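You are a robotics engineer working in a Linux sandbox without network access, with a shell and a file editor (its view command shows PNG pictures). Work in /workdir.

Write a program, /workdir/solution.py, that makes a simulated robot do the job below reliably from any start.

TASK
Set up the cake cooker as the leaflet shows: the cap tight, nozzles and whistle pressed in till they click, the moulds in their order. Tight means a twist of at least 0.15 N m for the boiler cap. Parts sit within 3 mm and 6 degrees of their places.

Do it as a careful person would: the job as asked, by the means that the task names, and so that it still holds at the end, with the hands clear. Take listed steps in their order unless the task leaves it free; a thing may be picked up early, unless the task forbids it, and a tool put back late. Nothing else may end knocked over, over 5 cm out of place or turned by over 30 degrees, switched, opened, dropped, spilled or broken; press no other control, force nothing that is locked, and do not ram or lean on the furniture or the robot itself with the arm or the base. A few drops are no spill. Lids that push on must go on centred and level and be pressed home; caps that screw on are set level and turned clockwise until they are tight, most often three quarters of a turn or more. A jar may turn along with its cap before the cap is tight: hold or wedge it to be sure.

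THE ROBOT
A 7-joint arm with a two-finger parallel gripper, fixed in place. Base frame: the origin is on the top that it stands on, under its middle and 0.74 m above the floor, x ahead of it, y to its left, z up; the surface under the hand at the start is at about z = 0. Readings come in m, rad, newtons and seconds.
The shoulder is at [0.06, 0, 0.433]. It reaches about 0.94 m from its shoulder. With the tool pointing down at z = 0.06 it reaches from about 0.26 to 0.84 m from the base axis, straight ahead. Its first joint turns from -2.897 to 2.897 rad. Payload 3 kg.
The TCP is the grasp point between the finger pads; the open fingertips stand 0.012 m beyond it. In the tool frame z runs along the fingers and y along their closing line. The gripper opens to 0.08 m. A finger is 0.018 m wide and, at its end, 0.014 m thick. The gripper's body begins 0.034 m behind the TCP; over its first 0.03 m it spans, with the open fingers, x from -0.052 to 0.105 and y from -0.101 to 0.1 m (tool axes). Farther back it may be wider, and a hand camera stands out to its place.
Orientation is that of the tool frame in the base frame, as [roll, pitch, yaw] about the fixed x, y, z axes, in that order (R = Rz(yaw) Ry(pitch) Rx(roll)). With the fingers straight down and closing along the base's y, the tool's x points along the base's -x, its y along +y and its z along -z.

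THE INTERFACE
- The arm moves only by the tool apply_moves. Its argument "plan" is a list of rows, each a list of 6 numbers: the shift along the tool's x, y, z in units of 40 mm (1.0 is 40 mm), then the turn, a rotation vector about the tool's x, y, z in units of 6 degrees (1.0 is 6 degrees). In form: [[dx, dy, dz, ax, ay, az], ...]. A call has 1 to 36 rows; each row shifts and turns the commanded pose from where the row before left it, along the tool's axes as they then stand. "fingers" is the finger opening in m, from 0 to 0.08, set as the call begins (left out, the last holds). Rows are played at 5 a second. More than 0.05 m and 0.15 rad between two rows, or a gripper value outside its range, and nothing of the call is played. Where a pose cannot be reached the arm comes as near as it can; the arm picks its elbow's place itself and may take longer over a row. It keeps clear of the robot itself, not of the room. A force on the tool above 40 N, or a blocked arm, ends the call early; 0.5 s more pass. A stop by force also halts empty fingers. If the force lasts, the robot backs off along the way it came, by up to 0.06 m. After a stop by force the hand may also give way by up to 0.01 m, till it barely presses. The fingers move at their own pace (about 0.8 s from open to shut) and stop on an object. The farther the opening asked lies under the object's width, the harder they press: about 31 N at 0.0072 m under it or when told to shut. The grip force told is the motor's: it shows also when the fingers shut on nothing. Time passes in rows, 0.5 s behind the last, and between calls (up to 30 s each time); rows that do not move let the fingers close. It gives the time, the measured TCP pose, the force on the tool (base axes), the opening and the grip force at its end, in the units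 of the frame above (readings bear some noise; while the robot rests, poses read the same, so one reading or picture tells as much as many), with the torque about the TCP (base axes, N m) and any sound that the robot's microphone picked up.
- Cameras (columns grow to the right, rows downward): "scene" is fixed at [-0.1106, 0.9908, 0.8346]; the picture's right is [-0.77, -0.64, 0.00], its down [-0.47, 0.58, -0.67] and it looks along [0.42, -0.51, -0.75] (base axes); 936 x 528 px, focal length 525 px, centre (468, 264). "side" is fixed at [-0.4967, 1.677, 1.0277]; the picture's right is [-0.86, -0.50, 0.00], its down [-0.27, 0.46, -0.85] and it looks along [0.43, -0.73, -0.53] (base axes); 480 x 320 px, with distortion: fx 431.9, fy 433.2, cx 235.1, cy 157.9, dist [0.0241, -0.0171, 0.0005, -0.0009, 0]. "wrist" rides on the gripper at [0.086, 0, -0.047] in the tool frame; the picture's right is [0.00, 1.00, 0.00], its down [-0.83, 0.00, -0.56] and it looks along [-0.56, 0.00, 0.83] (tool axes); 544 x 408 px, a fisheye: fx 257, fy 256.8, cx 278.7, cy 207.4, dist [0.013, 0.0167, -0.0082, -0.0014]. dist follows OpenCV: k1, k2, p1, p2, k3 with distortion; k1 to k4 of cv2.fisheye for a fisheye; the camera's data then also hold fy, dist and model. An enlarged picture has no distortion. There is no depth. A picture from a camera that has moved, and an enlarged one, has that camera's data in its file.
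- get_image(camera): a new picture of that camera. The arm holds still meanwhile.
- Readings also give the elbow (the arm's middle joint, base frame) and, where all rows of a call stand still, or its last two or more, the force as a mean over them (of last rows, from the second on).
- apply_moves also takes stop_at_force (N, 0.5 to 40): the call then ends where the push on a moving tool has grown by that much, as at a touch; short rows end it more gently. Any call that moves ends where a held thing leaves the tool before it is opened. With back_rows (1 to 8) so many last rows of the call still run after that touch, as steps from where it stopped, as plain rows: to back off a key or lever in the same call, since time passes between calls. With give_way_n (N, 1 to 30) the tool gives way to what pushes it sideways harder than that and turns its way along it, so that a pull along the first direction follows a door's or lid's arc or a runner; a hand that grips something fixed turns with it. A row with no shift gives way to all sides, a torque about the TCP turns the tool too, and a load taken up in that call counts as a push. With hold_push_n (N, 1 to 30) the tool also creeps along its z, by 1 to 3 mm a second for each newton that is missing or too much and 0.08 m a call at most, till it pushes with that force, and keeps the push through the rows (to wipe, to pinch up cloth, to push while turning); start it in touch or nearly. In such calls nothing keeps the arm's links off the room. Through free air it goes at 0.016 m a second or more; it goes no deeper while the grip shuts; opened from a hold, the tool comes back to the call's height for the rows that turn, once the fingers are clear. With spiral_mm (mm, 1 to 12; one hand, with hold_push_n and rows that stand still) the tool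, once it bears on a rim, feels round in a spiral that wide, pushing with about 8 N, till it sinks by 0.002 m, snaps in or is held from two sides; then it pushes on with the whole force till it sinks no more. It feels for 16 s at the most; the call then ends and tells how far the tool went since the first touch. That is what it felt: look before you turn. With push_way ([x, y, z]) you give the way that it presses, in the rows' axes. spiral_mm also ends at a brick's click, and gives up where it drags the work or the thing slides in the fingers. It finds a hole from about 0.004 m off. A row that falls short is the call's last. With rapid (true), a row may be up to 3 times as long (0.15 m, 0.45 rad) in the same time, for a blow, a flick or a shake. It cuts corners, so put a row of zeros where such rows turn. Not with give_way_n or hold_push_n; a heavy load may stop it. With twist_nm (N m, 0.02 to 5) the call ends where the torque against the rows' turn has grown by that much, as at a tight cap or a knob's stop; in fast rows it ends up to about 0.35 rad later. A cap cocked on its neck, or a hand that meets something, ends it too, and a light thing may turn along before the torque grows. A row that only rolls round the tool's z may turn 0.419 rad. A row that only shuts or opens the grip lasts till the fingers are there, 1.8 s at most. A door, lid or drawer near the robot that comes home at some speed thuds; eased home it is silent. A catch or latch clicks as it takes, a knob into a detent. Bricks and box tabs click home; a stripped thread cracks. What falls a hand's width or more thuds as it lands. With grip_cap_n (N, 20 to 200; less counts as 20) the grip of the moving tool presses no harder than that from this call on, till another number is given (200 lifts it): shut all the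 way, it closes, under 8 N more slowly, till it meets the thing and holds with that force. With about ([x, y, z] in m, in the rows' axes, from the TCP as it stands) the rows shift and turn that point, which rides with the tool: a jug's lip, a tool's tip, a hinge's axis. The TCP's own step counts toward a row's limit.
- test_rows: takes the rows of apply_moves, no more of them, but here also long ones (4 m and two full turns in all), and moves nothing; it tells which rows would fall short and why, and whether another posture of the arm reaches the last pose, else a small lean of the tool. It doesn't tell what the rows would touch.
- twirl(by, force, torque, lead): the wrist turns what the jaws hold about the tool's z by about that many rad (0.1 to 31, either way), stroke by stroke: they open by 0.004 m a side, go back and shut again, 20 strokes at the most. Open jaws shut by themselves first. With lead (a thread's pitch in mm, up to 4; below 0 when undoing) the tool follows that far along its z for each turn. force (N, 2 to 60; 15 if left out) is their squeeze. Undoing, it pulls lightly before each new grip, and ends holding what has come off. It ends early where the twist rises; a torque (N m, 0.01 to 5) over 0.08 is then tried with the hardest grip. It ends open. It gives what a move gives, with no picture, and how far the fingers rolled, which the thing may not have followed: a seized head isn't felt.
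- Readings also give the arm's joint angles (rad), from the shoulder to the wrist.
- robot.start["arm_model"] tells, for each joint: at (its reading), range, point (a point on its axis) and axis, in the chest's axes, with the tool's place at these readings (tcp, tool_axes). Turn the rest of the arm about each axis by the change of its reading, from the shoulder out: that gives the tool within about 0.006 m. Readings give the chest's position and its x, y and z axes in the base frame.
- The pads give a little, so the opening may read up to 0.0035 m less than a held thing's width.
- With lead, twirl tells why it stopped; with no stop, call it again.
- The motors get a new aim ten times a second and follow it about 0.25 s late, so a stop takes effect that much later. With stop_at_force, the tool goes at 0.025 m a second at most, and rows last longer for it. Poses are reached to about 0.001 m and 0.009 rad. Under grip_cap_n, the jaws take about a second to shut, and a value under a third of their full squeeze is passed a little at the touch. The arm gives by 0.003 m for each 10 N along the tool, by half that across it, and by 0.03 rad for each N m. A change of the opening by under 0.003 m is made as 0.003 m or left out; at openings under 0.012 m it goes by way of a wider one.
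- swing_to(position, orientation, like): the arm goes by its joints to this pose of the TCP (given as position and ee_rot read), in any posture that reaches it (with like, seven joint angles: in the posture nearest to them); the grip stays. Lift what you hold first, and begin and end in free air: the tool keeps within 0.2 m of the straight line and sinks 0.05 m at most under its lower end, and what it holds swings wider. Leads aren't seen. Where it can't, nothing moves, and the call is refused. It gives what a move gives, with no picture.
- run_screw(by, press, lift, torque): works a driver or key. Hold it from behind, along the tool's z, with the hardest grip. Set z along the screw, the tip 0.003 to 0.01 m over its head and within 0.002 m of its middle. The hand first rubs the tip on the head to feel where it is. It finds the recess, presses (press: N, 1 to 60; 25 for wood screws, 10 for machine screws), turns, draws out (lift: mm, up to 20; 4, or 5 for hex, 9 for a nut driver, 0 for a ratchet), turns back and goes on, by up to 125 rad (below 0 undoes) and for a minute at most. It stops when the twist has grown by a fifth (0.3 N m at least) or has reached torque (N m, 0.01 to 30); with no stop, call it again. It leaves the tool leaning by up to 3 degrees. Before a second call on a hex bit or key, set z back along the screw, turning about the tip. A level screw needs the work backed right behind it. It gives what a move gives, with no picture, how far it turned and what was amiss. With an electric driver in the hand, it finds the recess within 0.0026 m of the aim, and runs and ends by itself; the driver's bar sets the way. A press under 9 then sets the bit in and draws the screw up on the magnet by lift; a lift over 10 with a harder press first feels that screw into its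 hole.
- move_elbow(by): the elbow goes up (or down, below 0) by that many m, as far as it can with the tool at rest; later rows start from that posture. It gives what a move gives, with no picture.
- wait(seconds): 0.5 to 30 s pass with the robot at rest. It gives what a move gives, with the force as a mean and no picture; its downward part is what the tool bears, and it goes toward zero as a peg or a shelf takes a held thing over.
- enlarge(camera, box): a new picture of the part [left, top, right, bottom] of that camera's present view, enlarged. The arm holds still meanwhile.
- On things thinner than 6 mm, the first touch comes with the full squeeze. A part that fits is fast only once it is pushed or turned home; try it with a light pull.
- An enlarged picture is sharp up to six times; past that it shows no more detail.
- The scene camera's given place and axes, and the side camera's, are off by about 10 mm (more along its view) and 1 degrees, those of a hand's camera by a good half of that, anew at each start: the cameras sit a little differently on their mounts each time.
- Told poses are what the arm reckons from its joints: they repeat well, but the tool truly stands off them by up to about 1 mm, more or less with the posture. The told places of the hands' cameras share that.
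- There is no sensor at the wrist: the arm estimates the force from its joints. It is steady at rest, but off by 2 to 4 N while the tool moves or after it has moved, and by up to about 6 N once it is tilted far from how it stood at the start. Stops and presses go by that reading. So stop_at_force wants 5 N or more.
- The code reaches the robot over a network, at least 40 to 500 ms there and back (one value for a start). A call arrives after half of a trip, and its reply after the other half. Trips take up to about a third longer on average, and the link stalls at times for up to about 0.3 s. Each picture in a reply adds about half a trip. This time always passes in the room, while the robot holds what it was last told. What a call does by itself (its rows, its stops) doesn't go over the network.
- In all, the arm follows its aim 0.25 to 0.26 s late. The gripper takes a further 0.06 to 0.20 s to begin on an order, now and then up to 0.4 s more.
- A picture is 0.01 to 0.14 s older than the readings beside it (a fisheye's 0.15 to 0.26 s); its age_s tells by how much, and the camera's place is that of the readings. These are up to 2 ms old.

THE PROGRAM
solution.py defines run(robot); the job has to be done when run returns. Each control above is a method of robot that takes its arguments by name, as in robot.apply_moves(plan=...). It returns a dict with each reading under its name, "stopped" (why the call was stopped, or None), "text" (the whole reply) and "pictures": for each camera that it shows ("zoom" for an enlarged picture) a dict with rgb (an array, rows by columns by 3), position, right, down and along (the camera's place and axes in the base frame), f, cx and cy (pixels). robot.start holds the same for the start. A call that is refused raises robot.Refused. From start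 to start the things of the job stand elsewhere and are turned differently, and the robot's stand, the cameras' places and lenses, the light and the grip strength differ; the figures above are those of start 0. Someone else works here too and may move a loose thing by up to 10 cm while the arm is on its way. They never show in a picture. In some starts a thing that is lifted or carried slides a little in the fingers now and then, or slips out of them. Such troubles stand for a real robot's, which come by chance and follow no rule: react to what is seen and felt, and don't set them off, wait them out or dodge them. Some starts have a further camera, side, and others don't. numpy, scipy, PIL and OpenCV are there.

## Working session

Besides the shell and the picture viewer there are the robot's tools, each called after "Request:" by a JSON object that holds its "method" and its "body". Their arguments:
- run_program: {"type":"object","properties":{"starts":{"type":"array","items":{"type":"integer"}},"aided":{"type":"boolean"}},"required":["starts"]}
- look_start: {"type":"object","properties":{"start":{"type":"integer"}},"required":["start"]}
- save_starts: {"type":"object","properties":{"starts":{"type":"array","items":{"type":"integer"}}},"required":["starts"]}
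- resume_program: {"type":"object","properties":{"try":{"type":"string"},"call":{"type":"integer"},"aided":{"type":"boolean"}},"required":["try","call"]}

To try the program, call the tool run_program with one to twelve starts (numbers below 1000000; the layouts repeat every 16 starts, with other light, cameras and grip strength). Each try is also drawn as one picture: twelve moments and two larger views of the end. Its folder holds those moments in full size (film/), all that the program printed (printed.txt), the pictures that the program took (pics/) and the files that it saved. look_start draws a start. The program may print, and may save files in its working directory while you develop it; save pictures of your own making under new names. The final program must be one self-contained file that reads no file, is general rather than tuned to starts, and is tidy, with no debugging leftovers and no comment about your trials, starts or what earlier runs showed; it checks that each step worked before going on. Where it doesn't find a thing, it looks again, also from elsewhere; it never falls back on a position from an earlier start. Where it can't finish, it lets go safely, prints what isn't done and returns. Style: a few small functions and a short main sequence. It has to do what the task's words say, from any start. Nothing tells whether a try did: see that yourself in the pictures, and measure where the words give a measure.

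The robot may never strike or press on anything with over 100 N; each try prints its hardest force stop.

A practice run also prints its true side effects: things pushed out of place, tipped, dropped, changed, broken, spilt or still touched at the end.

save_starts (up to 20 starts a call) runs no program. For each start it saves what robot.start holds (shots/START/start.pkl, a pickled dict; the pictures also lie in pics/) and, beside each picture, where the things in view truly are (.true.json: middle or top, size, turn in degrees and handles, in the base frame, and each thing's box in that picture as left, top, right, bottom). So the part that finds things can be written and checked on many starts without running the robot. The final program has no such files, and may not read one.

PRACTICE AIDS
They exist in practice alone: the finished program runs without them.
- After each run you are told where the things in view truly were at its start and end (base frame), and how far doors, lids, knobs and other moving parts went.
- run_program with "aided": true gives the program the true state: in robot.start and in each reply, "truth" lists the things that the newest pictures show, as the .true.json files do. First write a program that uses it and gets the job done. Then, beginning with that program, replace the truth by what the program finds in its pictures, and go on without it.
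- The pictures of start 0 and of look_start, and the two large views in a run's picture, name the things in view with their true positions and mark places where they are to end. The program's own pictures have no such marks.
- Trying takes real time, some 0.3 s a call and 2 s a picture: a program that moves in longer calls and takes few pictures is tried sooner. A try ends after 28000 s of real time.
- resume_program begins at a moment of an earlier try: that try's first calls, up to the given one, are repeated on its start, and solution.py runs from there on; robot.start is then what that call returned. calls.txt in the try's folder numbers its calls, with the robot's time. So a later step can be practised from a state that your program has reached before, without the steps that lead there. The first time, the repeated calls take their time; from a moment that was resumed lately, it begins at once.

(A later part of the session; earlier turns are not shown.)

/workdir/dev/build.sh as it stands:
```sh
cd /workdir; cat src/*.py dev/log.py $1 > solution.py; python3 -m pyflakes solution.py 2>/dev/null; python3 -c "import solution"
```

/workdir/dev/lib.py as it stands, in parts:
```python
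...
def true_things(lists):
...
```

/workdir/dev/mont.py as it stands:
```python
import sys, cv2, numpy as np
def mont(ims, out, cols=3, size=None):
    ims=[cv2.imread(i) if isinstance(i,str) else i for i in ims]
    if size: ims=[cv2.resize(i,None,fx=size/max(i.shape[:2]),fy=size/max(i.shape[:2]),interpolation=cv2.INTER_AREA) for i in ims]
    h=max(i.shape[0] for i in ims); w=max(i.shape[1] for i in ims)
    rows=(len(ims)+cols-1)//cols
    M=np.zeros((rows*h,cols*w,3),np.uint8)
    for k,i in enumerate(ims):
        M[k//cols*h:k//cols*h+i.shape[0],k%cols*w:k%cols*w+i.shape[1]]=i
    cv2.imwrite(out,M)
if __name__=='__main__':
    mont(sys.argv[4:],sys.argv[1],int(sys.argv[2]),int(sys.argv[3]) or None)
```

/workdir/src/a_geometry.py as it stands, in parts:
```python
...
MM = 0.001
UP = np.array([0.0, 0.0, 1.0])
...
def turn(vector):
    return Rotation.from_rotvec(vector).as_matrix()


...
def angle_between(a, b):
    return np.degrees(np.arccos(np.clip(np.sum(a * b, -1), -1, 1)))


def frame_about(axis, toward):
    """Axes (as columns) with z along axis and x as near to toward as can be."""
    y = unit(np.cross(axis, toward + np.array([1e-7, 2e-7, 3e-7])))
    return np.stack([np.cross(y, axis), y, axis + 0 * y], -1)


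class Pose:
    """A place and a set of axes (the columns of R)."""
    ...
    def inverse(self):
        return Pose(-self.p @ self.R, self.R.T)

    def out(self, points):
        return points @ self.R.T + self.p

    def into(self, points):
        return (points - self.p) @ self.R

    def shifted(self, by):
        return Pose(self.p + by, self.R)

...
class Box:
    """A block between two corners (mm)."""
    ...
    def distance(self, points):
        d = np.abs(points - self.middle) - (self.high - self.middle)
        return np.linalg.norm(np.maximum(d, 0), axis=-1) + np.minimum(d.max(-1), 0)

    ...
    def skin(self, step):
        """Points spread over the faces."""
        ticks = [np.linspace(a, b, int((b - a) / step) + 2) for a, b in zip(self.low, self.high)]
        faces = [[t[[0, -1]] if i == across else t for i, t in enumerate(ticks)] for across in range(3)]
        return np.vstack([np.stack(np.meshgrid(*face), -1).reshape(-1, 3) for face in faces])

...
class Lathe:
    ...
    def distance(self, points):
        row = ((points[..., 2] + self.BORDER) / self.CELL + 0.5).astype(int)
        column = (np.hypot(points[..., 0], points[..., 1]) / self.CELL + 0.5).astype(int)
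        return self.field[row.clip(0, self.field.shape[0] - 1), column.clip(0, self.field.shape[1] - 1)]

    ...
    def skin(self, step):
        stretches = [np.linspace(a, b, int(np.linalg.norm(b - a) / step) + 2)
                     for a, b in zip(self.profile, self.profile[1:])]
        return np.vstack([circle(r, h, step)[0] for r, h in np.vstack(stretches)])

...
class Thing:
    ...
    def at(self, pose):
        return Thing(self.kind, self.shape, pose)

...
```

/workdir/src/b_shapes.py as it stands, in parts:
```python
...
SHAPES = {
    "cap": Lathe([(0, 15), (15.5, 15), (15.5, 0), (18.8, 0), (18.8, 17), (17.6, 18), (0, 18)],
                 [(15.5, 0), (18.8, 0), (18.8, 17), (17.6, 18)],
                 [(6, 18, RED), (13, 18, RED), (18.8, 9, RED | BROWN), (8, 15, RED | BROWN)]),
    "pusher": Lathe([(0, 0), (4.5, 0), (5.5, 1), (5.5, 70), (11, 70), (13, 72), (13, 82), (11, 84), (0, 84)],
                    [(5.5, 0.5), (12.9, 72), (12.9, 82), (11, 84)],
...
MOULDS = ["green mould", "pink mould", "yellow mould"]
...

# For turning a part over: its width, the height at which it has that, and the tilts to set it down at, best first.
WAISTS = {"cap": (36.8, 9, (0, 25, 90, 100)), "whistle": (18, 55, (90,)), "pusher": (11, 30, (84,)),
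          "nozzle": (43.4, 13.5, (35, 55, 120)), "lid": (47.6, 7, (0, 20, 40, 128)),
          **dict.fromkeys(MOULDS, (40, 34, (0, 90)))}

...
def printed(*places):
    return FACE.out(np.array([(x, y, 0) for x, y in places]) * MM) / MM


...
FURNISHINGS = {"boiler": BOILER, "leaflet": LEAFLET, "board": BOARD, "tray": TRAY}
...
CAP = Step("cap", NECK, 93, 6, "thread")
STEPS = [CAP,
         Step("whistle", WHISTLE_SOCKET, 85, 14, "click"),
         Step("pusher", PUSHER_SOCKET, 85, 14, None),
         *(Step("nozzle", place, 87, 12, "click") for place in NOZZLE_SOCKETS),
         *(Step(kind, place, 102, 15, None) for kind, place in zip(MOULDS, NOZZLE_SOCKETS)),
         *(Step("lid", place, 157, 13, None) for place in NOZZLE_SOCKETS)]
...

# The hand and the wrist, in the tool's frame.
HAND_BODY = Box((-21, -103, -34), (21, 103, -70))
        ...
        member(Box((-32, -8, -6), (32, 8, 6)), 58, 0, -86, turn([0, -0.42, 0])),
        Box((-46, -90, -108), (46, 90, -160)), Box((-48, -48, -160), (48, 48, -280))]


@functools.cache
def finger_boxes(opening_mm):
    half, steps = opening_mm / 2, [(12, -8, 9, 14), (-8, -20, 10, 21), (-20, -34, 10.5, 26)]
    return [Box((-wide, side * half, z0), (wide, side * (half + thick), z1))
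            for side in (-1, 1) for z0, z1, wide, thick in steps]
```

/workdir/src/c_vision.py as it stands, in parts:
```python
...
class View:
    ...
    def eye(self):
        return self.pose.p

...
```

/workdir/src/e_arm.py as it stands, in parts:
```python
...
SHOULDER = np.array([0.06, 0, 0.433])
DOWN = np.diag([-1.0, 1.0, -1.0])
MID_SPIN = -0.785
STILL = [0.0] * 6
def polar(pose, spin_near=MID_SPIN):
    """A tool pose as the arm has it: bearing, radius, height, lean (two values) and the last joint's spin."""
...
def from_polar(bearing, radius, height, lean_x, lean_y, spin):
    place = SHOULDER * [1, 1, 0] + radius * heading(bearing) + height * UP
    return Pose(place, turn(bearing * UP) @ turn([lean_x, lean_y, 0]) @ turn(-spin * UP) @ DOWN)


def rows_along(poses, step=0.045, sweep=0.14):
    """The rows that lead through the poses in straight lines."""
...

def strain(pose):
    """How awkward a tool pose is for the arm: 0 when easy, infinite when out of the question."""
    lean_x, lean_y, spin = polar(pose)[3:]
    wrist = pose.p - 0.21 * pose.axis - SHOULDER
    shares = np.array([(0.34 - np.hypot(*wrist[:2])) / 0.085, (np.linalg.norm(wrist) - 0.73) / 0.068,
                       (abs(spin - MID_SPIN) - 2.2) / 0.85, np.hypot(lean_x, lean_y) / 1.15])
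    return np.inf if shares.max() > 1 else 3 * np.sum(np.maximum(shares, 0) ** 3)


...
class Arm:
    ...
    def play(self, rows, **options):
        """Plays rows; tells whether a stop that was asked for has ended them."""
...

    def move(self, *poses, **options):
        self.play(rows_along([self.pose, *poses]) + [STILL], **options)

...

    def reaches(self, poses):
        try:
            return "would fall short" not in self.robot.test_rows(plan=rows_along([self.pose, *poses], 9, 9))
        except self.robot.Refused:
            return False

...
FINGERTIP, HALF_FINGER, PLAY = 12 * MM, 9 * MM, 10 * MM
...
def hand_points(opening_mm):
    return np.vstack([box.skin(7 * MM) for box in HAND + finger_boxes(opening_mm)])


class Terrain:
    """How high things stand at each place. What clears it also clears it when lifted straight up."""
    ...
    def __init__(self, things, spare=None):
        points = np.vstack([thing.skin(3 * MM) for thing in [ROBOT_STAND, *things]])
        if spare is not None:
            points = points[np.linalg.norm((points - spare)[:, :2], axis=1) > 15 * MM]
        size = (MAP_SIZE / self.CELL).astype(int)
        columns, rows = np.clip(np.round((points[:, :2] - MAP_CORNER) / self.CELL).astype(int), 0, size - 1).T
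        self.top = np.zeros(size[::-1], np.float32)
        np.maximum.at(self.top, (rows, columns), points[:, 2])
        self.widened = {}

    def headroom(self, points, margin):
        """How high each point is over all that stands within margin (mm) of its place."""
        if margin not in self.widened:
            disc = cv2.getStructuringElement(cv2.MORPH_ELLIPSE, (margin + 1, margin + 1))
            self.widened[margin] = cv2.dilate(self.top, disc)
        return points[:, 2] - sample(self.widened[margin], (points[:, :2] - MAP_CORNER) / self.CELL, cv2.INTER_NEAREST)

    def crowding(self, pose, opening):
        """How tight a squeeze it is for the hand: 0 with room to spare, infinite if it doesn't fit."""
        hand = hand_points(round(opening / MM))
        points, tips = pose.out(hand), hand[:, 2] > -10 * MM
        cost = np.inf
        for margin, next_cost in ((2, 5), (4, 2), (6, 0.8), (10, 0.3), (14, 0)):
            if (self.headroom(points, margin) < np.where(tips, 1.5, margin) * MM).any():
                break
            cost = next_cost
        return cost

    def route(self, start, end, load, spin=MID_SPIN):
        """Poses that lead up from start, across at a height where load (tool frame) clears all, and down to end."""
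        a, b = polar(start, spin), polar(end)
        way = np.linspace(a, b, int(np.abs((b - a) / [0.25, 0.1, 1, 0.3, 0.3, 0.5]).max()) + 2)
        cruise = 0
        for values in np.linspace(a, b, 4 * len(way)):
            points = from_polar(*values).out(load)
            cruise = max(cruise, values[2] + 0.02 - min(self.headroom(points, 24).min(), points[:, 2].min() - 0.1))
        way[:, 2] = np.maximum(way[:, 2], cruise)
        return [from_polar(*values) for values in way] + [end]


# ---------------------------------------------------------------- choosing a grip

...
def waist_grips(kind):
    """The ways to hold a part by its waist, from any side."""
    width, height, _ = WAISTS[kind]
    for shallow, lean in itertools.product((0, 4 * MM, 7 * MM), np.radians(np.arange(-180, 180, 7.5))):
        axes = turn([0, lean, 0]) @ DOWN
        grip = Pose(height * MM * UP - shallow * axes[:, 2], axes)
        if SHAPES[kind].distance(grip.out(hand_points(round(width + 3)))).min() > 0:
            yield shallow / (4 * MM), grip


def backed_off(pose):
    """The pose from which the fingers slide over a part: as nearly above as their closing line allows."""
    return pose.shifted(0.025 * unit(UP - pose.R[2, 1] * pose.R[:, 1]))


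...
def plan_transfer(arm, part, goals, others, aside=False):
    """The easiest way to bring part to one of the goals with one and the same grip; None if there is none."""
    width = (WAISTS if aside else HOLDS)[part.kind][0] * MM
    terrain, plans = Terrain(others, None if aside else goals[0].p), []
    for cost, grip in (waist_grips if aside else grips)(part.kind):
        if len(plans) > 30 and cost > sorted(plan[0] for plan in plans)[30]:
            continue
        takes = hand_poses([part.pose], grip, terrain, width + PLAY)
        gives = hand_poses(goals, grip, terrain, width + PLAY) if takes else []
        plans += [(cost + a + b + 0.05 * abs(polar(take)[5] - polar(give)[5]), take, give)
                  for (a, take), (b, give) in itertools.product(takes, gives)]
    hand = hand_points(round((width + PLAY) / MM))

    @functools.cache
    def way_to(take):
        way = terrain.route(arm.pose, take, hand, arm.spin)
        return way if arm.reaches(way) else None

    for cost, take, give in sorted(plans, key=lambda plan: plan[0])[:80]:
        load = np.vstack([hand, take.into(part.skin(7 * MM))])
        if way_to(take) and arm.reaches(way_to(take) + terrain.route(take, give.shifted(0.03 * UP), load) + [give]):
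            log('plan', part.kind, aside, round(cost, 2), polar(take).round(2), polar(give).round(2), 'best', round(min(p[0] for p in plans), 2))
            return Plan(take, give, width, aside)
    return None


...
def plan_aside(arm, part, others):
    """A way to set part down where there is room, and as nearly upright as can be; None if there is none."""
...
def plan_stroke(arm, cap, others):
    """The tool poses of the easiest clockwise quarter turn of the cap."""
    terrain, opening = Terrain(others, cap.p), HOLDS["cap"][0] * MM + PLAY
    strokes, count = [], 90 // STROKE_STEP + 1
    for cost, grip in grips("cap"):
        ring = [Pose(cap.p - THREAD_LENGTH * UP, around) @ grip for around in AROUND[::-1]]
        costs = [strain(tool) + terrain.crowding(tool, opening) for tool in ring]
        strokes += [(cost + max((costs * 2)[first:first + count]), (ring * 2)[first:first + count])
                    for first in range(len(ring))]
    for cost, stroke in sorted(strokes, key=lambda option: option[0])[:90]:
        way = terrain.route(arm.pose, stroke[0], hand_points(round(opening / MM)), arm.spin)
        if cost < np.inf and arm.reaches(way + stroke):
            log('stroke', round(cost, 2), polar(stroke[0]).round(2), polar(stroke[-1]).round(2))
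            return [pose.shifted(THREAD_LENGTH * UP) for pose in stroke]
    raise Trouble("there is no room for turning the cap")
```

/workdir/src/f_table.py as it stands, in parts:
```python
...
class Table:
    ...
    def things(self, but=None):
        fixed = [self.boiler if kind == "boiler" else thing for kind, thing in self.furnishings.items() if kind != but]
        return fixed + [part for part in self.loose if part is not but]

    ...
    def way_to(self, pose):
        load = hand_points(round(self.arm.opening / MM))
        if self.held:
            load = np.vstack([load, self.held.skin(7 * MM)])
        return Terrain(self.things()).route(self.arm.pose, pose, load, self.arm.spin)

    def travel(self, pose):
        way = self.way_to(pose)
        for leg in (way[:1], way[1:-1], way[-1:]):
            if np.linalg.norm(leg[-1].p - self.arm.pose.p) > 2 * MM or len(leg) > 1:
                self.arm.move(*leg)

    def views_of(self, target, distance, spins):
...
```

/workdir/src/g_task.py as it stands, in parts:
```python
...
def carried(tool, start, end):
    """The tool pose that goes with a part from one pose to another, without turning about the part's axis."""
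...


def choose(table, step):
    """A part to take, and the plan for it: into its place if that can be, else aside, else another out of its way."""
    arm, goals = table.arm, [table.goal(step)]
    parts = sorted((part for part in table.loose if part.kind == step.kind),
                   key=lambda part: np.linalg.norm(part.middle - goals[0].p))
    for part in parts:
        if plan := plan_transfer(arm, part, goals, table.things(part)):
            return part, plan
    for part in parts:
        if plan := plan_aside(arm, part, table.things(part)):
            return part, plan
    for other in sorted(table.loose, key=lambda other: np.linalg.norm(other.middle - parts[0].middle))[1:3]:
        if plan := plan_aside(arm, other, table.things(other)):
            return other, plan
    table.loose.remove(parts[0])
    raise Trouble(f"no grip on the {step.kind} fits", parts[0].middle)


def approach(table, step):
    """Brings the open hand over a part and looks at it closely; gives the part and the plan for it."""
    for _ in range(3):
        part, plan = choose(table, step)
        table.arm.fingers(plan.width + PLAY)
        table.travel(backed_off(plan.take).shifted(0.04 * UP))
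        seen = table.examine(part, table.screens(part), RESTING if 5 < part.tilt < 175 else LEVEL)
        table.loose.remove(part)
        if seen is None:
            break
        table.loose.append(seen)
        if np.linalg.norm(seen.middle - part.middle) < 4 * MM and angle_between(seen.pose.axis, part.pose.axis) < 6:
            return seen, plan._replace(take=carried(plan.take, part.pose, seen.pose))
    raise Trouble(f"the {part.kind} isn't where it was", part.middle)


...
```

```bash
cd /workdir && for s in 66 67 69 75 76; do awk '/plan nozzle/{p=$0} /fingers.: 0.0\}/{if(p){match($0,/w=[0-9.]+/); print substr($0,RSTART,RLENGTH), substr(p,1,110); p=""}}' runs/017_start$s/log.txt; done; grep -B6 -A6 "left the tool" runs/014_start3/printed.txt | cut -c1-220 | head -40; grep -il "thud" runs/*/printed.txt runs/*/log.txt runs/*/calls.txt
```

```text
w=0.0268    plan nozzle False 0.86 [ 1.28  0.64  0.04  0.07 -0.07 -0.73] [ 1.14  0.49  0.12 -0.39  0.35 -0.84] best 0.8
w=0.027    plan nozzle False 0.02 [ 1.41  0.69  0.04  0.   -0.   -0.05] [ 1.08  0.42  0.12  0.   -0.    0.32] best 0.0
w=0.0429    plan nozzle True 3.68 [ 1.42  0.81  0.02 -0.11 -0.46 -3.21] [ 1.22  0.73  0.03 -0.13 -0.7  -2.81] best 3.68
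w=0.027    plan nozzle False 7.09 [ 1.42  0.82  0.03 -0.11 -0.25 -3.2 ] [ 0.99  0.35  0.12 -0.94 -0.47 -2.03] best 6.6
w=0.0271    plan nozzle False 0.07 [ 1.26  0.5   0.04 -0.14  0.11 -0.91] [ 1.14  0.42  0.12 -0.16  0.06 -1.19] best 0.0
w=0.0274    plan nozzle False 0.03 [ 1.33  0.56  0.04  0.    0.   -0.48] [ 1.05  0.36  0.12  0.   -0.    0.12] best 0.0
w=0.0271    plan nozzle False 0.12 [ 1.47  0.7   0.03  0.17 -0.   -1.56] [ 0.92  0.29  0.12  0.11  0.13 -2.45] best 0.1
w=0.0269    plan nozzle False 0.09 [ 1.3   0.51  0.04 -0.09  0.15 -0.52] [ 1.14  0.42  0.12 -0.17  0.04 -1.37] best 0.0
w=0.0273    plan nozzle False 0.34 [ 1.3   0.59  0.04  0.07 -0.28 -0.62] [ 1.03  0.36  0.12 -0.34 -0.09 -1.82] best 0.3
w=0.0269    plan nozzle False 0.11 [ 1.48  0.7   0.03  0.17 -0.   -1.54] [ 0.88  0.3   0.12  0.11  0.14 -2.49] best 0.1
w=0.0269    plan nozzle False 0.05 [ 1.33  0.5   0.04 -0.17  0.01 -1.52] [ 1.14  0.42  0.12 -0.17  0.01 -1.54] best 0.0
w=0.0271    plan nozzle False 0.63 [ 1.29  0.72  0.04  0.14 -0.01 -2.33] [ 1.05  0.36  0.12 -0.48 -0.21 -1.98] best 0.6
w=0.0269    plan nozzle False 0.17 [ 1.43  0.74  0.04 -0.11 -0.14 -2.47] [ 0.92  0.29  0.12 -0.03  0.17 -0.18] best 0.1
w=0.0273    plan nozzle False 1.75 [ 0.42  0.39  0.04  0.07  0.34 -2.95] [-0.01  0.23  0.12 -0.09  0.34 -3.39] best 1.7
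w=0.0273    plan nozzle False 0.7 [ 0.42  0.54  0.04  0.07 -0.08 -0.68] [-0.26  0.27  0.12  0.5   0.17  1.25] best 0.7
w=0.0273    plan nozzle False 0.25 [ 0.62  0.52  0.03 -0.45 -0.03 -1.65] [-0.45  0.32  0.12  0.15  0.08 -2.08] best 0.2
      . t=398.7 n=3  p=[0.1906, 0.5485, 0.0657] F=[0.7, -2.6, -0.1] T=[0.14, 0.22, 0.11] w=0.0379 q=[2.1, 1.0, -0.7, 1.9, 0.8, 0.7, -1.1] 
      . t=400.3 n=5 {'stop_at_force': 8} p=[0.1908, 0.5492, 0.0406] F=[0.9, -0.1, 0.0] T=[0.02, 0.17, 0.08] w=0.0379 q=[2.1, 1.1, -0.7, 1.9, 0.9, 0.7, -1.1] 
      . t=401.6 n=3  p=[0.1904, 0.5478, 0.0406] F=[0.0, 0.3, -1.7] T=[-0.11, 0.13, 0.1] w=0.0379 q=[2.1, 1.0, -0.7, 1.9, 0.9, 0.7, -1.1] 
      . t=402.8 n=3  p=[0.1908, 0.5492, 0.0416] F=[0.1, -0.1, -1.8] T=[0.04, 0.0, -0.06] w=0.0379 q=[2.1, 1.1, -0.7, 1.9, 0.9, 0.7, -1.1] 
      . t=404.0 n=3  p=[0.19, 0.5487, 0.0406] F=[0.4, -0.1, -1.4] T=[-0.09, 0.02, -0.05] w=0.0379 q=[2.1, 1.1, -0.7, 1.9, 0.9, 0.7, -1.1] 
      . t=405.6 n=3 {'fingers': 0.0} p=[0.19, 0.5487, 0.0406] F=[0.4, -0.1, -1.1] T=[-0.1, 0.04, -0.05] w=0.0271 q=[2.1, 1.1, -0.7, 1.9, 0.9, 0.7, -1.1] 
      . t=407.3 n=4  p=[0.191, 0.5486, 0.071] F=[0.8, -1.7, 0.5] T=[0.06, 0.24, -0.02] w=0.0 q=[2.1, 1.0, -0.7, 1.9, 0.8, 0.8, -1.1] {'stopped': 'stopped in row 4: the held thing left the tool; the commanded pose is '}
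   TROUBLE stopped in row 4: the held thing left the tool; the commanded pose is now the measured one [0.191 0.549 0.071] t 407.3
      . t=408.1 n=1  p=[0.191, 0.5486, 0.0709] F=[1.1, -1.7, 0.5] T=[0.05, 0.27, -0.02] w=0.0 q=[2.1, 1.0, -0.7, 1.9, 0.8, 0.8, -1.1] 
      . t=410.1 n=3 {'fingers': 0.01} p=[0.191, 0.5486, 0.0708] F=[1.0, -1.7, 0.4] T=[0.03, 0.26, -0.03] w=0.0101 q=[2.1, 1.0, -0.7, 1.9, 0.8, 0.8, -1.1] 
      . t=411.4 n=3  p=[0.1913, 0.5486, 0.1309] F=[-0.3, -2.2, -1.5] T=[0.2, 0.12, -0.19] w=0.0101 q=[2.2, 0.9, -0.8, 2.0, 0.8, 0.8, -1.1] 
      . t=413.2 n=3 {'fingers': 0.08} p=[0.1914, 0.5486, 0.1308] F=[-0.3, -2.2, -1.3] T=[0.22, 0.12, -0.2] w=0.0797 q=[2.2, 0.9, -0.8, 2.0, 0.8, 0.8, -1.1] 
      . t=414.4 n=2  p=[0.1912, 0.5486, 0.1373] F=[-0.2, -1.2, -2.9] T=[-0.02, 0.09, -0.13] w=0.0797 q=[2.2, 0.9, -0.8, 2.0, 0.7, 0.8, -1.1] 
      . t=419.3 n=21  p=[0.1987, 0.5673, 0.2956] F=[0.8, -2.6, -0.8] T=[0.34, -0.16, -0.18] w=0.0797 q=[1.9, 0.3, -0.6, 2.1, 0.3, 0.8, -3.2] 
--
      . t=811.7 n=3  p=[0.1273, 0.6926, 0.0561] F=[1.5, -0.2, -0.8] T=[0.04, 0.28, -0.13] w=0.0372 q=[1.3, 1.0, 0.1, 1.5, 0.1, 0.6, -1.7] 
      . t=813.6 n=6 {'stop_at_force': 8} p=[0.1268, 0.694, 0.0301] F=[1.5, 1.0, 2.3] T=[-0.13, 0.24, -0.08] w=0.0372 q=[1.4, 1.1, 0.1, 1.4, 0.1, 0.6, -1.7] 
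      . t=814.8 n=3  p=[0.1272, 0.6936, 0.0308] F=[2.7, 0.7, 1.0] T=[-0.21, 0.2, -0.05] w=0.0372 q=[1.4, 1.1, 0.1, 1.4, 0.1, 0.6, -1.7] 
      . t=816.2 n=3 {'fingers': 0.0} p=[0.1272, 0.6935, 0.0307] F=[2.9, 0.6, 0.9] T=[-0.18, 0.19, -0.04] w=0.0269 q=[1.4, 1.1, 0.1, 1.4, 0.1, 0.6, -1.7] 
      . t=817.6 n=4  p=[0.1277, 0.6926, 0.0603] F=[1.3, -1.7, -3.2] T=[0.26, 0.28, -0.14] w=0.0269 q=[1.4, 1.0, 0.1, 1.5, 0.1, 0.6, -1.7] 
      . t=819.1 n=4  p=[0.1273, 0.6927, 0.1672] F=[0.4, -0.9, -1.0] T=[0.09, 0.06, -0.14] w=0.0269 q=[1.4, 0.8, 0.1, 1.6, 0.1, 0.8, -1.7] 
      . t=821.0 n=15  p=[0.2297, 0.4957, 0.1674] F=[0.1, -0.8, -0.3] T=[0.05, 0.03, -0.21] w=0.0 q=[1.1, 0.4, 0.1, 2.3, 0.2, 0.5, -2.1] {'stopped': 'stopped in row 7: the held thing left the tool; the commanded pose is '
   TROUBLE stopped in row 7: the held thing left the tool; the commanded pose is now the measured one [0.23  0.496 0.167] t 821.0
      . t=821.9 n=1  p=[0.2295, 0.4958, 0.1673] F=[0.0, -1.3, -0.2] T=[0.12, 0.04, -0.23] w=0.0 q=[1.1, 0.4, 0.1, 2.3, 0.2, 0.5, -2.1] 
      . t=823.3 n=3 {'fingers': 0.01} p=[0.2295, 0.4958, 0.1672] F=[0.1, -1.2, -0.1] T=[0.1, 0.03, -0.23] w=0.0101 q=[1.1, 0.4, 0.1, 2.3, 0.2, 0.5, -2.1] 
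      . t=824.5 n=3  p=[0.23, 0.4951, 0.2276] F=[-0.5, 0.0, -1.3] T=[-0.11, -0.01, -0.16] w=0.0101 q=[1.0, 0.3, 0.2, 2.3, 0.2, 0.6, -2.1] 
      . t=826.3 n=3 {'fingers': 0.08} p=[0.23, 0.4951, 0.2274] F=[-0.5, 0.0, -1.4] T=[-0.11, -0.02, -0.16] w=0.0799 q=[1.0, 0.3, 0.2, 2.3, 0.2, 0.6, -2.1] 
      . t=829.2 n=10  p=[0.2388, 0.5132, 0.2955] F=[1.1, -3.8, -1.2] T=[0.39, 0.05, -0.11] w=0.0799 q=[1.0, 0.2, 0.3, 2.2, -0.1, 0.7, -2.9] 
      . t=833.6 n=16  p=[0.2398, 0.4785, 0.2953] F=[2.6, -0.9, -1.1] T=[-0.05, 0.37, -0.37] w=0.0799 q=[1.0, 0.1, 0.2, 2.3, -0.0, 0.7, -0.9] 
runs/014_start3/printed.txt
runs/017_start66/log.txt
```

```bash
cd /workdir && python3 - <<'E'
import re
def sub(f,a,b,n=1):
    s=open(f).read(); assert s.count(a)>=1,(f,a); open(f,'w').write(s.replace(a,b)) 
f='src/b_shapes.py'
sub(f,'''# For turning a part over: its width, the height at which it has that, and the tilts to set it down at, best first.
WAISTS = {"cap": (36.8, 9, (0, 25, 90, 100)), "whistle": (18, 55, (90,)), "pusher": (11, 30, (84,)),
          "nozzle": (43.4, 13.5, (35, 55, 120)), "lid": (47.6, 7, (0, 20, 40, 128)),
          **dict.fromkeys(MOULDS, (40, 34, (0, 90)))}''',
'''# For turning a part over: its width, the heights at which it has that, and the tilts to set it down at, best first.
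WAISTS = {"cap": (36.8, (9,), (0, 25, 90, 100)), "whistle": (18, (55, 30, 85), (90,)),
          "pusher": (11, (48, 30, 12), (84,)), "nozzle": (43.4, (13.5,), (35, 55, 120)),
          "lid": (47.6, (7,), (0, 20, 40, 128)), **dict.fromkeys(MOULDS, (40, (34, 18, 50), (0, 90)))}''')
sub(f,'''        Box((-46, -90, -108), (46, 90, -160)), Box((-48, -48, -160), (48, 48, -280))]
''','''        Box((-46, -90, -108), (46, 90, -160)), Box((-48, -48, -160), (48, 48, -280))]

# The wrist joint lies behind the tool and to one side; its housing's middle line swings round with the elbow.
WRIST_BACK, WRIST_JOINT, WRIST_RADIUS = 0.207, np.array([0.088, 0, 0]), 0.058
WRIST_SPINE = np.vstack([turn(np.radians([-15, 15, 45])[:, None] * UP) @ (WRIST_JOINT + [0, y, 0]) for y in (0, 0.075)])
''')
sub(f,'# The hand and the wrist, in the tool\'s frame.','# The hand, its camera and its flange, in the tool\'s frame.')
f='src/e_arm.py'
sub(f,'''def strain(pose):
    """How awkward a tool pose is for the arm: 0 when easy, infinite when out of the question."""
    lean_x, lean_y, spin = polar(pose)[3:]
    wrist = pose.p - 0.21 * pose.axis - SHOULDER
    shares = np.array([(0.34 - np.hypot(*wrist[:2])) / 0.085, (np.linalg.norm(wrist) - 0.73) / 0.068,
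                       (abs(spin - MID_SPIN) - 2.2) / 0.85, np.hypot(lean_x, lean_y) / 1.15])
''','''def wrist_frame(pose):
    """The frame behind a tool pose in which the wrist lies: z as the tool's, x towards the shoulder."""
    behind = pose.p - WRIST_BACK * pose.axis
    return Pose(behind, frame_about(pose.axis, SHOULDER - behind))


def strain(pose):
    """How awkward a tool pose is for the arm: 0 when easy, infinite when out of the question."""
    (lean_x, lean_y, spin), wrist = polar(pose)[3:], wrist_frame(pose).shifted(-SHOULDER)
    shares = np.array([(0.34 - np.hypot(*wrist.p[:2])) / 0.085, (np.linalg.norm(wrist.out(WRIST_JOINT)) - 0.65) / 0.062,
                       (abs(spin - MID_SPIN) - 2.2) / 0.85, np.hypot(lean_x, lean_y) / 1.15])
''')
sub(f,'''    def reaches(self, poses):
        try:
''','''    def reaches(self, poses):
        poses = poses[::-(len(poses) // 37 + 1)][::-1]
        try:
''')
sub(f,"axis=1) > 15 * MM]","axis=1) > 22 * MM]")
sub(f,'''    def crowding(self, pose, opening):''','''    def wrist_room(self, pose):
        return self.headroom(wrist_frame(pose).out(WRIST_SPINE), 50).min() - WRIST_RADIUS

    def crowding(self, pose, opening):''')
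sub(f,'''        hand = hand_points(round(opening / MM))
        points, tips = pose.out(hand), hand[:, 2] > -10 * MM
        cost = np.inf
        for margin''','''        hand, room, cost = hand_points(round(opening / MM)), self.wrist_room(pose), np.inf
        if room < 6 * MM:
            return cost
        points, tips = pose.out(hand), hand[:, 2] > -10 * MM
        for margin''')
sub(f,'''            cost = next_cost
        return cost
''','''            cost = next_cost
        return cost + max(2 - room / (15 * MM), 0)
''')
s=open(f).read()
a=s.index('    def route('); b=s.index('# ---------------------------------------------------------------- choosing a grip')
s=s[:a]+'''    def route(self, start, end, opening, held=None, spin=MID_SPIN):
        """Poses that lead up from start, across over all that stands in the way, and down to end.

        A held part (in the tool's frame) is carried low, so that it can't fall far.
        """
        load = np.vstack([hand_points(round(opening / MM)), *([held.skin(7 * MM)] if held else [])])
        a, b = polar(start, spin), polar(end)
        way = np.linspace(a, b, int(np.abs((b - a) / [0.15, 0.07, 1, 0.3, 0.3, 0.5]).max()) + 2)
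        needs = []
        for pose in (from_polar(*values) for values in np.linspace(a, b, 3 * len(way) - 2)):
            points = pose.out(load)
            room = min(self.headroom(points, 24).min(), self.wrist_room(pose), points[:, 2].min() - (0.02 if held else 0.1))
            needs.append(pose.p[2] + 0.02 - room)
        needs = [max(needs[max(3 * i - 3, 0):3 * i + 4]) for i in range(len(way))]
        way[:, 2] = np.maximum(way[:, 2], [min(max(needs[:i + 1]), max(needs[i:])) for i in range(len(way))])
        return [from_polar(*values) for values in way] + [end]


'''+s[b:]
open(f,'w').write(s)
sub(f,'''    width, height, _ = WAISTS[kind]
    for shallow, lean in itertools.product((0, 4 * MM, 7 * MM), np.radians(np.arange(-180, 180, 7.5))):
        axes = turn([0, lean, 0]) @ DOWN
        grip = Pose(height * MM * UP - shallow * axes[:, 2], axes)
        if SHAPES[kind].distance(grip.out(hand_points(round(width + 3)))).min() > 0:
            yield shallow / (4 * MM), grip''','''    width, heights, _ = WAISTS[kind]
    for shallow, height, lean in itertools.product((0, 4, 7), heights, np.radians(np.arange(-180, 180, 7.5))):
        axes = turn([0, lean, 0]) @ DOWN
        grip = Pose((height * UP - shallow * axes[:, 2]) * MM, axes)
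        if SHAPES[kind].distance(grip.out(hand_points(round(width + 3)))).min() > 0:
            yield shallow / 4 + abs(height - heights[0]) / 30, grip''')
sub(f,'''    hand = hand_points(round((width + PLAY) / MM))

    @functools.cache
    def way_to(take):
        way = terrain.route(arm.pose, take, hand, arm.spin)
        return way if arm.reaches(way) else None

    for cost, take, give in sorted(plans, key=lambda plan: plan[0])[:80]:
        load = np.vstack([hand, take.into(part.skin(7 * MM))])
        if way_to(take) and arm.reaches(way_to(take) + terrain.route(take, give.shifted(0.03 * UP), load) + [give]):
''','''
    @functools.cache
    def way_to(take):
        way = terrain.route(arm.pose, take, width + PLAY, spin=arm.spin)
        return way if arm.reaches(way) else None

    for cost, take, give in sorted(plans, key=lambda plan: plan[0])[:80]:
        held = part.at(take.inverse() @ part.pose)
        if way_to(take) and arm.reaches(way_to(take) + terrain.route(take, give.shifted(0.03 * UP), width, held) + [give]):
''')
sub(f,"way = terrain.route(arm.pose, stroke[0], hand_points(round(opening / MM)), arm.spin)","way = terrain.route(arm.pose, stroke[0], opening, spin=arm.spin)")
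f='src/f_table.py'
sub(f,'''        load = hand_points(round(self.arm.opening / MM))
        if self.held:
            load = np.vstack([load, self.held.skin(7 * MM)])
        return Terrain(self.things()).route(self.arm.pose, pose, load, self.arm.spin)
''','''        return Terrain(self.things()).route(self.arm.pose, pose, self.arm.opening, self.held, self.arm.spin)
''')
sub(f,'''                self.arm.move(*leg)
''','''                self.arm.move(*leg, step=0.03 if self.held else 0.045)
''')
f='src/e_arm.py'
sub(f,'''    def move(self, *poses, **options):
        self.play(rows_along([self.pose, *poses]) + [STILL], **options)''','''    def move(self, *poses, step=0.045, **options):
        self.play(rows_along([self.pose, *poses], step) + [STILL], **options)''')
f='src/g_task.py'
sub(f,'''    for other in sorted(table.loose, key=lambda other: np.linalg.norm(other.middle - parts[0].middle))[1:3]:
        if plan := plan_aside(arm, other, table.things(other)):
            return other, plan
''','''    for part, other in itertools.product(parts, table.loose):
        rest = [thing for thing in table.things(part) if thing is not other]
        in_the_way = 0 < np.linalg.norm(other.middle - part.middle) < 0.15 and (
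            plan_transfer(arm, part, goals, rest) or plan_aside(arm, part, rest))
        if in_the_way and (plan := plan_aside(arm, other, table.things(other))):
            return other, plan
''')
sub(f,'''        if np.linalg.norm(seen.middle - part.middle) < 4 * MM and angle_between(seen.pose.axis, part.pose.axis) < 6:
            return seen, plan._replace(take=carried(plan.take, part.pose, seen.pose))
''','''        take = carried(plan.take, part.pose, seen.pose)
        if np.linalg.norm(take.p - plan.take.p) < 4 * MM and angle_between(take.axis, plan.take.axis) < 6:
            if table.arm.reaches([backed_off(take), take]):
                return seen, plan._replace(take=take)
''')
E
cat > dev/t6.py <<'E'
# offline plan check with true places, no test_rows
exec(open('/workdir/dev/lib.py').read())
np.set_printoptions(suppress=True,linewidth=200)
LIM=float(os.environ.get('LIM',1.0))
def log(*a):
    if a[0]=='stroke' or a[3]>LIM: print('   ',*a)
class A:
    pose=from_polar(0.7,0.5,0.3,0,0,-0.8); spin=-0.8
    def reaches(s,p): return True
for s in map(int,sys.argv[1:]):
    T=true_things([json.load(open(g))['things'] for g in glob.glob(f'/workdir/shots/{s}/pics/*.true.json')])
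    F=[t for t in T if t.kind in FURNISHINGS]; P=[t for t in T if t.kind in SHAPES]; b=[t for t in F if t.kind=='boiler'][0]
    print(s,len(F),len(P),[(p.kind,p.true_tilt) for p in P if p.true_tilt>3]); t0=time.time()
    for st in STEPS:
        c=[p for p in P if p.kind==st.kind]
        if not c: continue
        p=min(c,key=lambda p:np.linalg.norm(p.middle-b.middle)); P.remove(p)
        goal=Pose(b.pose.out(np.r_[st.place,st.height]*MM),np.eye(3))
        r=plan_transfer(A(),p,[goal],F+P)
        if r is None: print('   NO',st.kind)
        F.append(p.at(goal))
        if st is CAP: plan_stroke(A(),goal,F+P)
    print('   ',round(time.time()-t0,1),'s')
E
export OMP_NUM_THREADS=1; (python3 dev/t6.py 0 1 2 3 4 5 6 7 > /tmp/a.txt 2>&1 &) ; python3 dev/t6.py 8 9 10 11 12 13 14 15 > /tmp/b.txt 2>&1; sleep 5; cat /tmp/a.txt /tmp/b.txt
```

```text
0 1 12 []
    stroke 0.0 [ 0.91  0.42  0.1   0.   -0.   -2.92] [ 0.91  0.42  0.1   0.   -0.   -1.35]
    plan whistle False 2.33 [ 1.17  0.85  0.1  -0.03 -0.52  0.06] [ 1.09  0.56  0.17  0.01 -0.52 -0.01] best 2.33
    plan nozzle False 1.93 [ 1.44  0.82  0.04  0.01 -0.52 -0.01] [ 1.08  0.38  0.12 -0.45 -0.27  1.02] best 1.93
    plan lid False 1.21 [ 0.81  0.28  0.04 -0.02  0.17 -0.12] [ 1.22  0.52  0.2  -0.01  0.17 -0.06] best 1.21
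    plan lid False 1.22 [ 0.21  0.19  0.04 -0.01  0.52 -0.03] [ 1.08  0.38  0.2  -0.1   0.51 -0.2 ] best 1.22
    10.1 s
1 2 12 [('nozzle', 35)]
    stroke 0.0 [ 0.74  0.36  0.1   0.   -0.   -2.92] [ 0.74  0.36  0.1   0.   -0.   -1.35]
    plan lid False 1.88 [ 0.48  0.21  0.04  0.43  0.31 -2.19] [ 1.13  0.44  0.2   0.1   0.51 -2.94] best 1.88
    plan lid False 1.31 [0.1  0.19 0.04 0.02 0.52 0.04] [ 1.05  0.37  0.2  -0.03  0.52 -0.06] best 1.31
    plan lid False 1.1 [-0.31  0.2   0.04 -0.01  0.52 -0.02] [ 0.92  0.31  0.2  -0.1   0.51 -0.19] best 1.1
    8.6 s
2 1 12 [('nozzle', 49), ('nozzle', 35)]
    stroke 0.0 [ 0.81  0.39  0.1   0.   -0.   -2.86] [ 0.81  0.39  0.1   0.   -0.   -1.29]
    plan nozzle False 1.42 [ 1.42  0.81  0.03  0.02 -0.52 -0.04] [ 0.98  0.35  0.12 -0.5  -0.15  1.27] best 1.42
    plan lid False 1.57 [ 0.67  0.24  0.04  0.51  0.14 -1.84] [ 1.14  0.49  0.2   0.52  0.07 -1.71] best 1.57
    plan lid False 1.04 [ 0.35  0.2   0.04 -0.03  0.52 -0.06] [ 1.07  0.42  0.2  -0.02  0.52 -0.03] best 1.04
    plan lid False 1.34 [-0.05  0.19  0.04  0.03  0.52  0.06] [ 0.98  0.35  0.2  -0.07  0.52 -0.12] best 1.34
    9.0 s
3 3 12 []
    stroke 0.0 [ 0.74  0.34  0.1   0.   -0.   -2.93] [ 0.74  0.34  0.1   0.   -0.   -1.36]
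    plan lid False 2.21 [ 0.48  0.21  0.04  0.63  0.3  -2.02] [ 1.14  0.42  0.2   0.55  0.43 -2.24] best 2.21
    plan lid False 1.32 [0.1  0.19 0.04 0.02 0.52 0.04] [ 1.05  0.36  0.2  -0.12  0.51 -0.23] best 1.32
    plan lid False 1.1 [-0.31  0.2   0.04 -0.01  0.52 -0.02] [ 0.92  0.29  0.2  -0.1   0.51 -0.18] best 1.1
    9.4 s
4 2 12 [('nozzle', 35), ('nozzle', 35)]
    stroke 0.0 [ 0.69  0.34  0.1   0.   -0.   -2.97] [ 0.69  0.34  0.1   0.   -0.   -1.4 ]
    plan lid False 2.81 [ 0.48  0.21  0.04  0.67  0.19 -1.84] [ 1.11  0.42  0.2   0.66  0.24 -1.92] best 2.81
    plan lid False 1.3 [0.1  0.19 0.04 0.02 0.52 0.04] [1.01 0.35 0.2  0.04 0.52 0.08] best 1.3
    plan lid False 1.1 [-0.31  0.2   0.04 -0.01  0.52 -0.02] [ 0.87  0.29  0.2  -0.12  0.51 -0.23] best 1.1
    8.2 s
5 1 12 [('nozzle', 35)]
    stroke 0.0 [ 0.71  0.35  0.1   0.   -0.   -2.95] [ 0.71  0.35  0.1   0.   -0.   -1.38]
    plan lid False 2.5 [ 0.48  0.21  0.04  0.63  0.3  -2.02] [ 1.13  0.42  0.2   0.61  0.33 -2.07] best 2.5
    plan lid False 1.32 [0.1  0.19 0.04 0.02 0.52 0.04] [1.03 0.36 0.2  0.22 0.47 0.44] best 1.32
    plan lid False 1.1 [-0.31  0.2   0.04 -0.01  0.52 -0.02] [ 0.88  0.3   0.2  -0.12  0.51 -0.23] best 1.1
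    7.7 s
6 3 12 []
    plan cap False 1.11 [0.67 0.45 0.02 0.25 0.25 0.79] [0.6  0.3  0.11 0.12 0.33 0.36] best 1.11
    stroke 0.05 [ 0.6   0.3   0.1  -0.13  0.12 -0.8 ] [0.6  0.3  0.1  0.12 0.13 0.77]
    plan lid False 2.63 [ 0.26  0.2   0.04  0.61  0.34 -2.07] [ 1.05  0.38  0.2   0.58  0.38 -2.15] best 2.63
    plan lid False 1.27 [-0.16  0.19  0.04 -0.02  0.52 -0.04] [ 0.95  0.32  0.2  -0.08  0.52 -0.15] best 1.27
    9.0 s
7 3 12 [('pusher', 84), ('nozzle', 35)]
    stroke 0.0 [ 0.74  0.34  0.1   0.   -0.   -2.93] [ 0.74  0.34  0.1   0.   -0.   -1.36]
    plan pusher False 2.03 [ 1.01  0.83  0.05 -0.04 -0.52  0.07] [ 0.89  0.41  0.17  0.42 -0.32 -0.92] best 2.03
    plan lid False 2.21 [ 0.48  0.21  0.04  0.63  0.3  -2.02] [ 1.14  0.42  0.2   0.55  0.43 -2.24] best 2.21
    plan lid False 1.32 [0.1  0.19 0.04 0.02 0.52 0.04] [ 1.05  0.36  0.2  -0.12  0.51 -0.23] best 1.32
    plan lid False 1.1 [-0.31  0.2   0.04 -0.01  0.52 -0.02] [ 0.92  0.29  0.2  -0.1   0.51 -0.18] best 1.1
    9.0 s
8 3 12 [('nozzle', 35)]
    stroke 2.39 [ 0.96  0.25  0.1  -0.03  0.35 -3.23] [ 0.96  0.25  0.1   0.35  0.03 -1.66]
    plan lid False 1.21 [0.26 0.2  0.04 0.1  0.51 0.2 ] [ 0.83  0.42  0.2  -0.14  0.5  -0.27] best 1.21
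    plan lid False 1.27 [-0.16  0.19  0.04 -0.02  0.52 -0.04] [ 0.96  0.36  0.2  -0.08  0.52 -0.15] best 1.27
    8.7 s
9 3 12 [('pusher', 84)]
    stroke 0.0 [ 0.94  0.49  0.1   0.   -0.   -2.9 ] [ 0.94  0.49  0.1   0.   -0.   -1.33]
    plan lid False 1.31 [0.1  0.19 0.04 0.02 0.52 0.04] [ 0.94  0.38  0.2  -0.09  0.52 -0.17] best 1.31
    plan lid False 1.11 [-0.31  0.2   0.04 -0.01  0.52 -0.02] [ 0.82  0.43  0.2  -0.15  0.5  -0.29] best 1.11
    8.3 s
10 3 12 []
    stroke 0.01 [ 0.41  0.33  0.1   0.   -0.   -2.91] [ 0.41  0.33  0.1   0.   -0.   -1.33]
    plan lid False 2.2 [ 0.    0.19  0.04  0.31  0.42 -2.5 ] [ 0.9   0.36  0.2   0.33  0.41 -2.47] best 2.2
    8.8 s
11 4 12 [('nozzle', 35)]
    plan cap False 2.11 [ 0.62  0.45  0.02 -0.14 -0.11 -2.24] [ 0.74  0.34  0.11 -0.15  0.08 -1.07] best 2.11
    stroke 0.0 [ 0.74  0.34  0.1   0.   -0.   -2.93] [ 0.74  0.34  0.1   0.   -0.   -1.36]
    plan lid False 2.21 [ 0.48  0.21  0.04  0.63  0.3  -2.02] [ 1.14  0.42  0.2   0.55  0.43 -2.24] best 2.21
    plan lid False 1.32 [0.1  0.19 0.04 0.02 0.52 0.04] [ 1.05  0.36  0.2  -0.12  0.51 -0.23] best 1.32
    plan lid False 1.1 [-0.31  0.2   0.04 -0.01  0.52 -0.02] [ 0.92  0.29  0.2  -0.1   0.51 -0.18] best 1.1
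    8.9 s
12 3 12 [('nozzle', 35), ('nozzle', 35)]
    stroke 0.0 [-0.3   0.38  0.1   0.   -0.   -2.92] [-0.3   0.38  0.1   0.   -0.   -1.35]
    plan nozzle False 1.78 [ 0.42  0.38  0.04  0.07  0.34 -2.95] [-0.01  0.23  0.12 -0.08  0.34 -3.39] best 1.78
    9.4 s
13 3 12 [('nozzle', 35)]
    plan cap False 1.11 [0.85 0.5  0.02 0.15 0.32 0.44] [0.74 0.34 0.11 0.26 0.23 0.85] best 1.11
    stroke 0.0 [ 0.74  0.34  0.1   0.   -0.   -2.93] [ 0.74  0.34  0.1   0.   -0.   -1.36]
    plan lid False 2.21 [ 0.48  0.21  0.04  0.63  0.3  -2.02] [ 1.14  0.42  0.2   0.55  0.43 -2.24] best 2.21
    plan lid False 1.32 [0.1  0.19 0.04 0.02 0.52 0.04] [ 1.05  0.36  0.2  -0.12  0.51 -0.23] best 1.32
    plan lid False 1.1 [-0.31  0.2   0.04 -0.01  0.52 -0.02] [ 0.92  0.29  0.2  -0.1   0.51 -0.18] best 1.1
    7.3 s
14 3 12 [('nozzle', 35)]
    stroke 0.0 [ 0.42  0.36  0.1   0.   -0.   -2.9 ] [ 0.42  0.36  0.1   0.   -0.   -1.33]
    plan lid False 2.2 [ 0.    0.19  0.04  0.51  0.48 -2.33] [ 0.92  0.34  0.2   0.53  0.46 -2.28] best 2.2
    8.4 s
15 2 12 []
    stroke 0.0 [ 0.72  0.37  0.1   0.   -0.   -2.95] [ 0.72  0.37  0.1   0.   -0.   -1.38]
    plan lid False 2.18 [ 0.48  0.21  0.04  0.47  0.23 -2.02] [ 1.11  0.44  0.2   0.09  0.52 -2.96] best 2.18
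    plan lid False 1.31 [0.1  0.19 0.04 0.02 0.52 0.04] [ 1.02  0.37  0.2  -0.05  0.52 -0.09] best 1.31
    plan lid False 1.1 [-0.31  0.2   0.04 -0.01  0.52 -0.02] [ 0.89  0.31  0.2  -0.12  0.51 -0.22] best 1.1
    8.1 s
```

```bash
cd /workdir && sh dev/build.sh
cat > dev/sum.sh <<'E'
# summary of a run folder prefix
for d in /workdir/runs/$1_*; do echo "== $d $(grep -c . $d/log.txt) $(tail -1 $d/printed.txt | cut -c1-80)"; grep -E "TROUBLE|refuted|LACKING|plan [a-z ]* True|plan [a-z ]* False ([3-9]|[1-9][0-9])\.|hardest press|thud|crack" $d/log.txt | cut -c1-${2:-170} | awk '/hardest press/{if(h++)next} {print}' | head -${3:-14}; done
E
```

```text
(no output)
```

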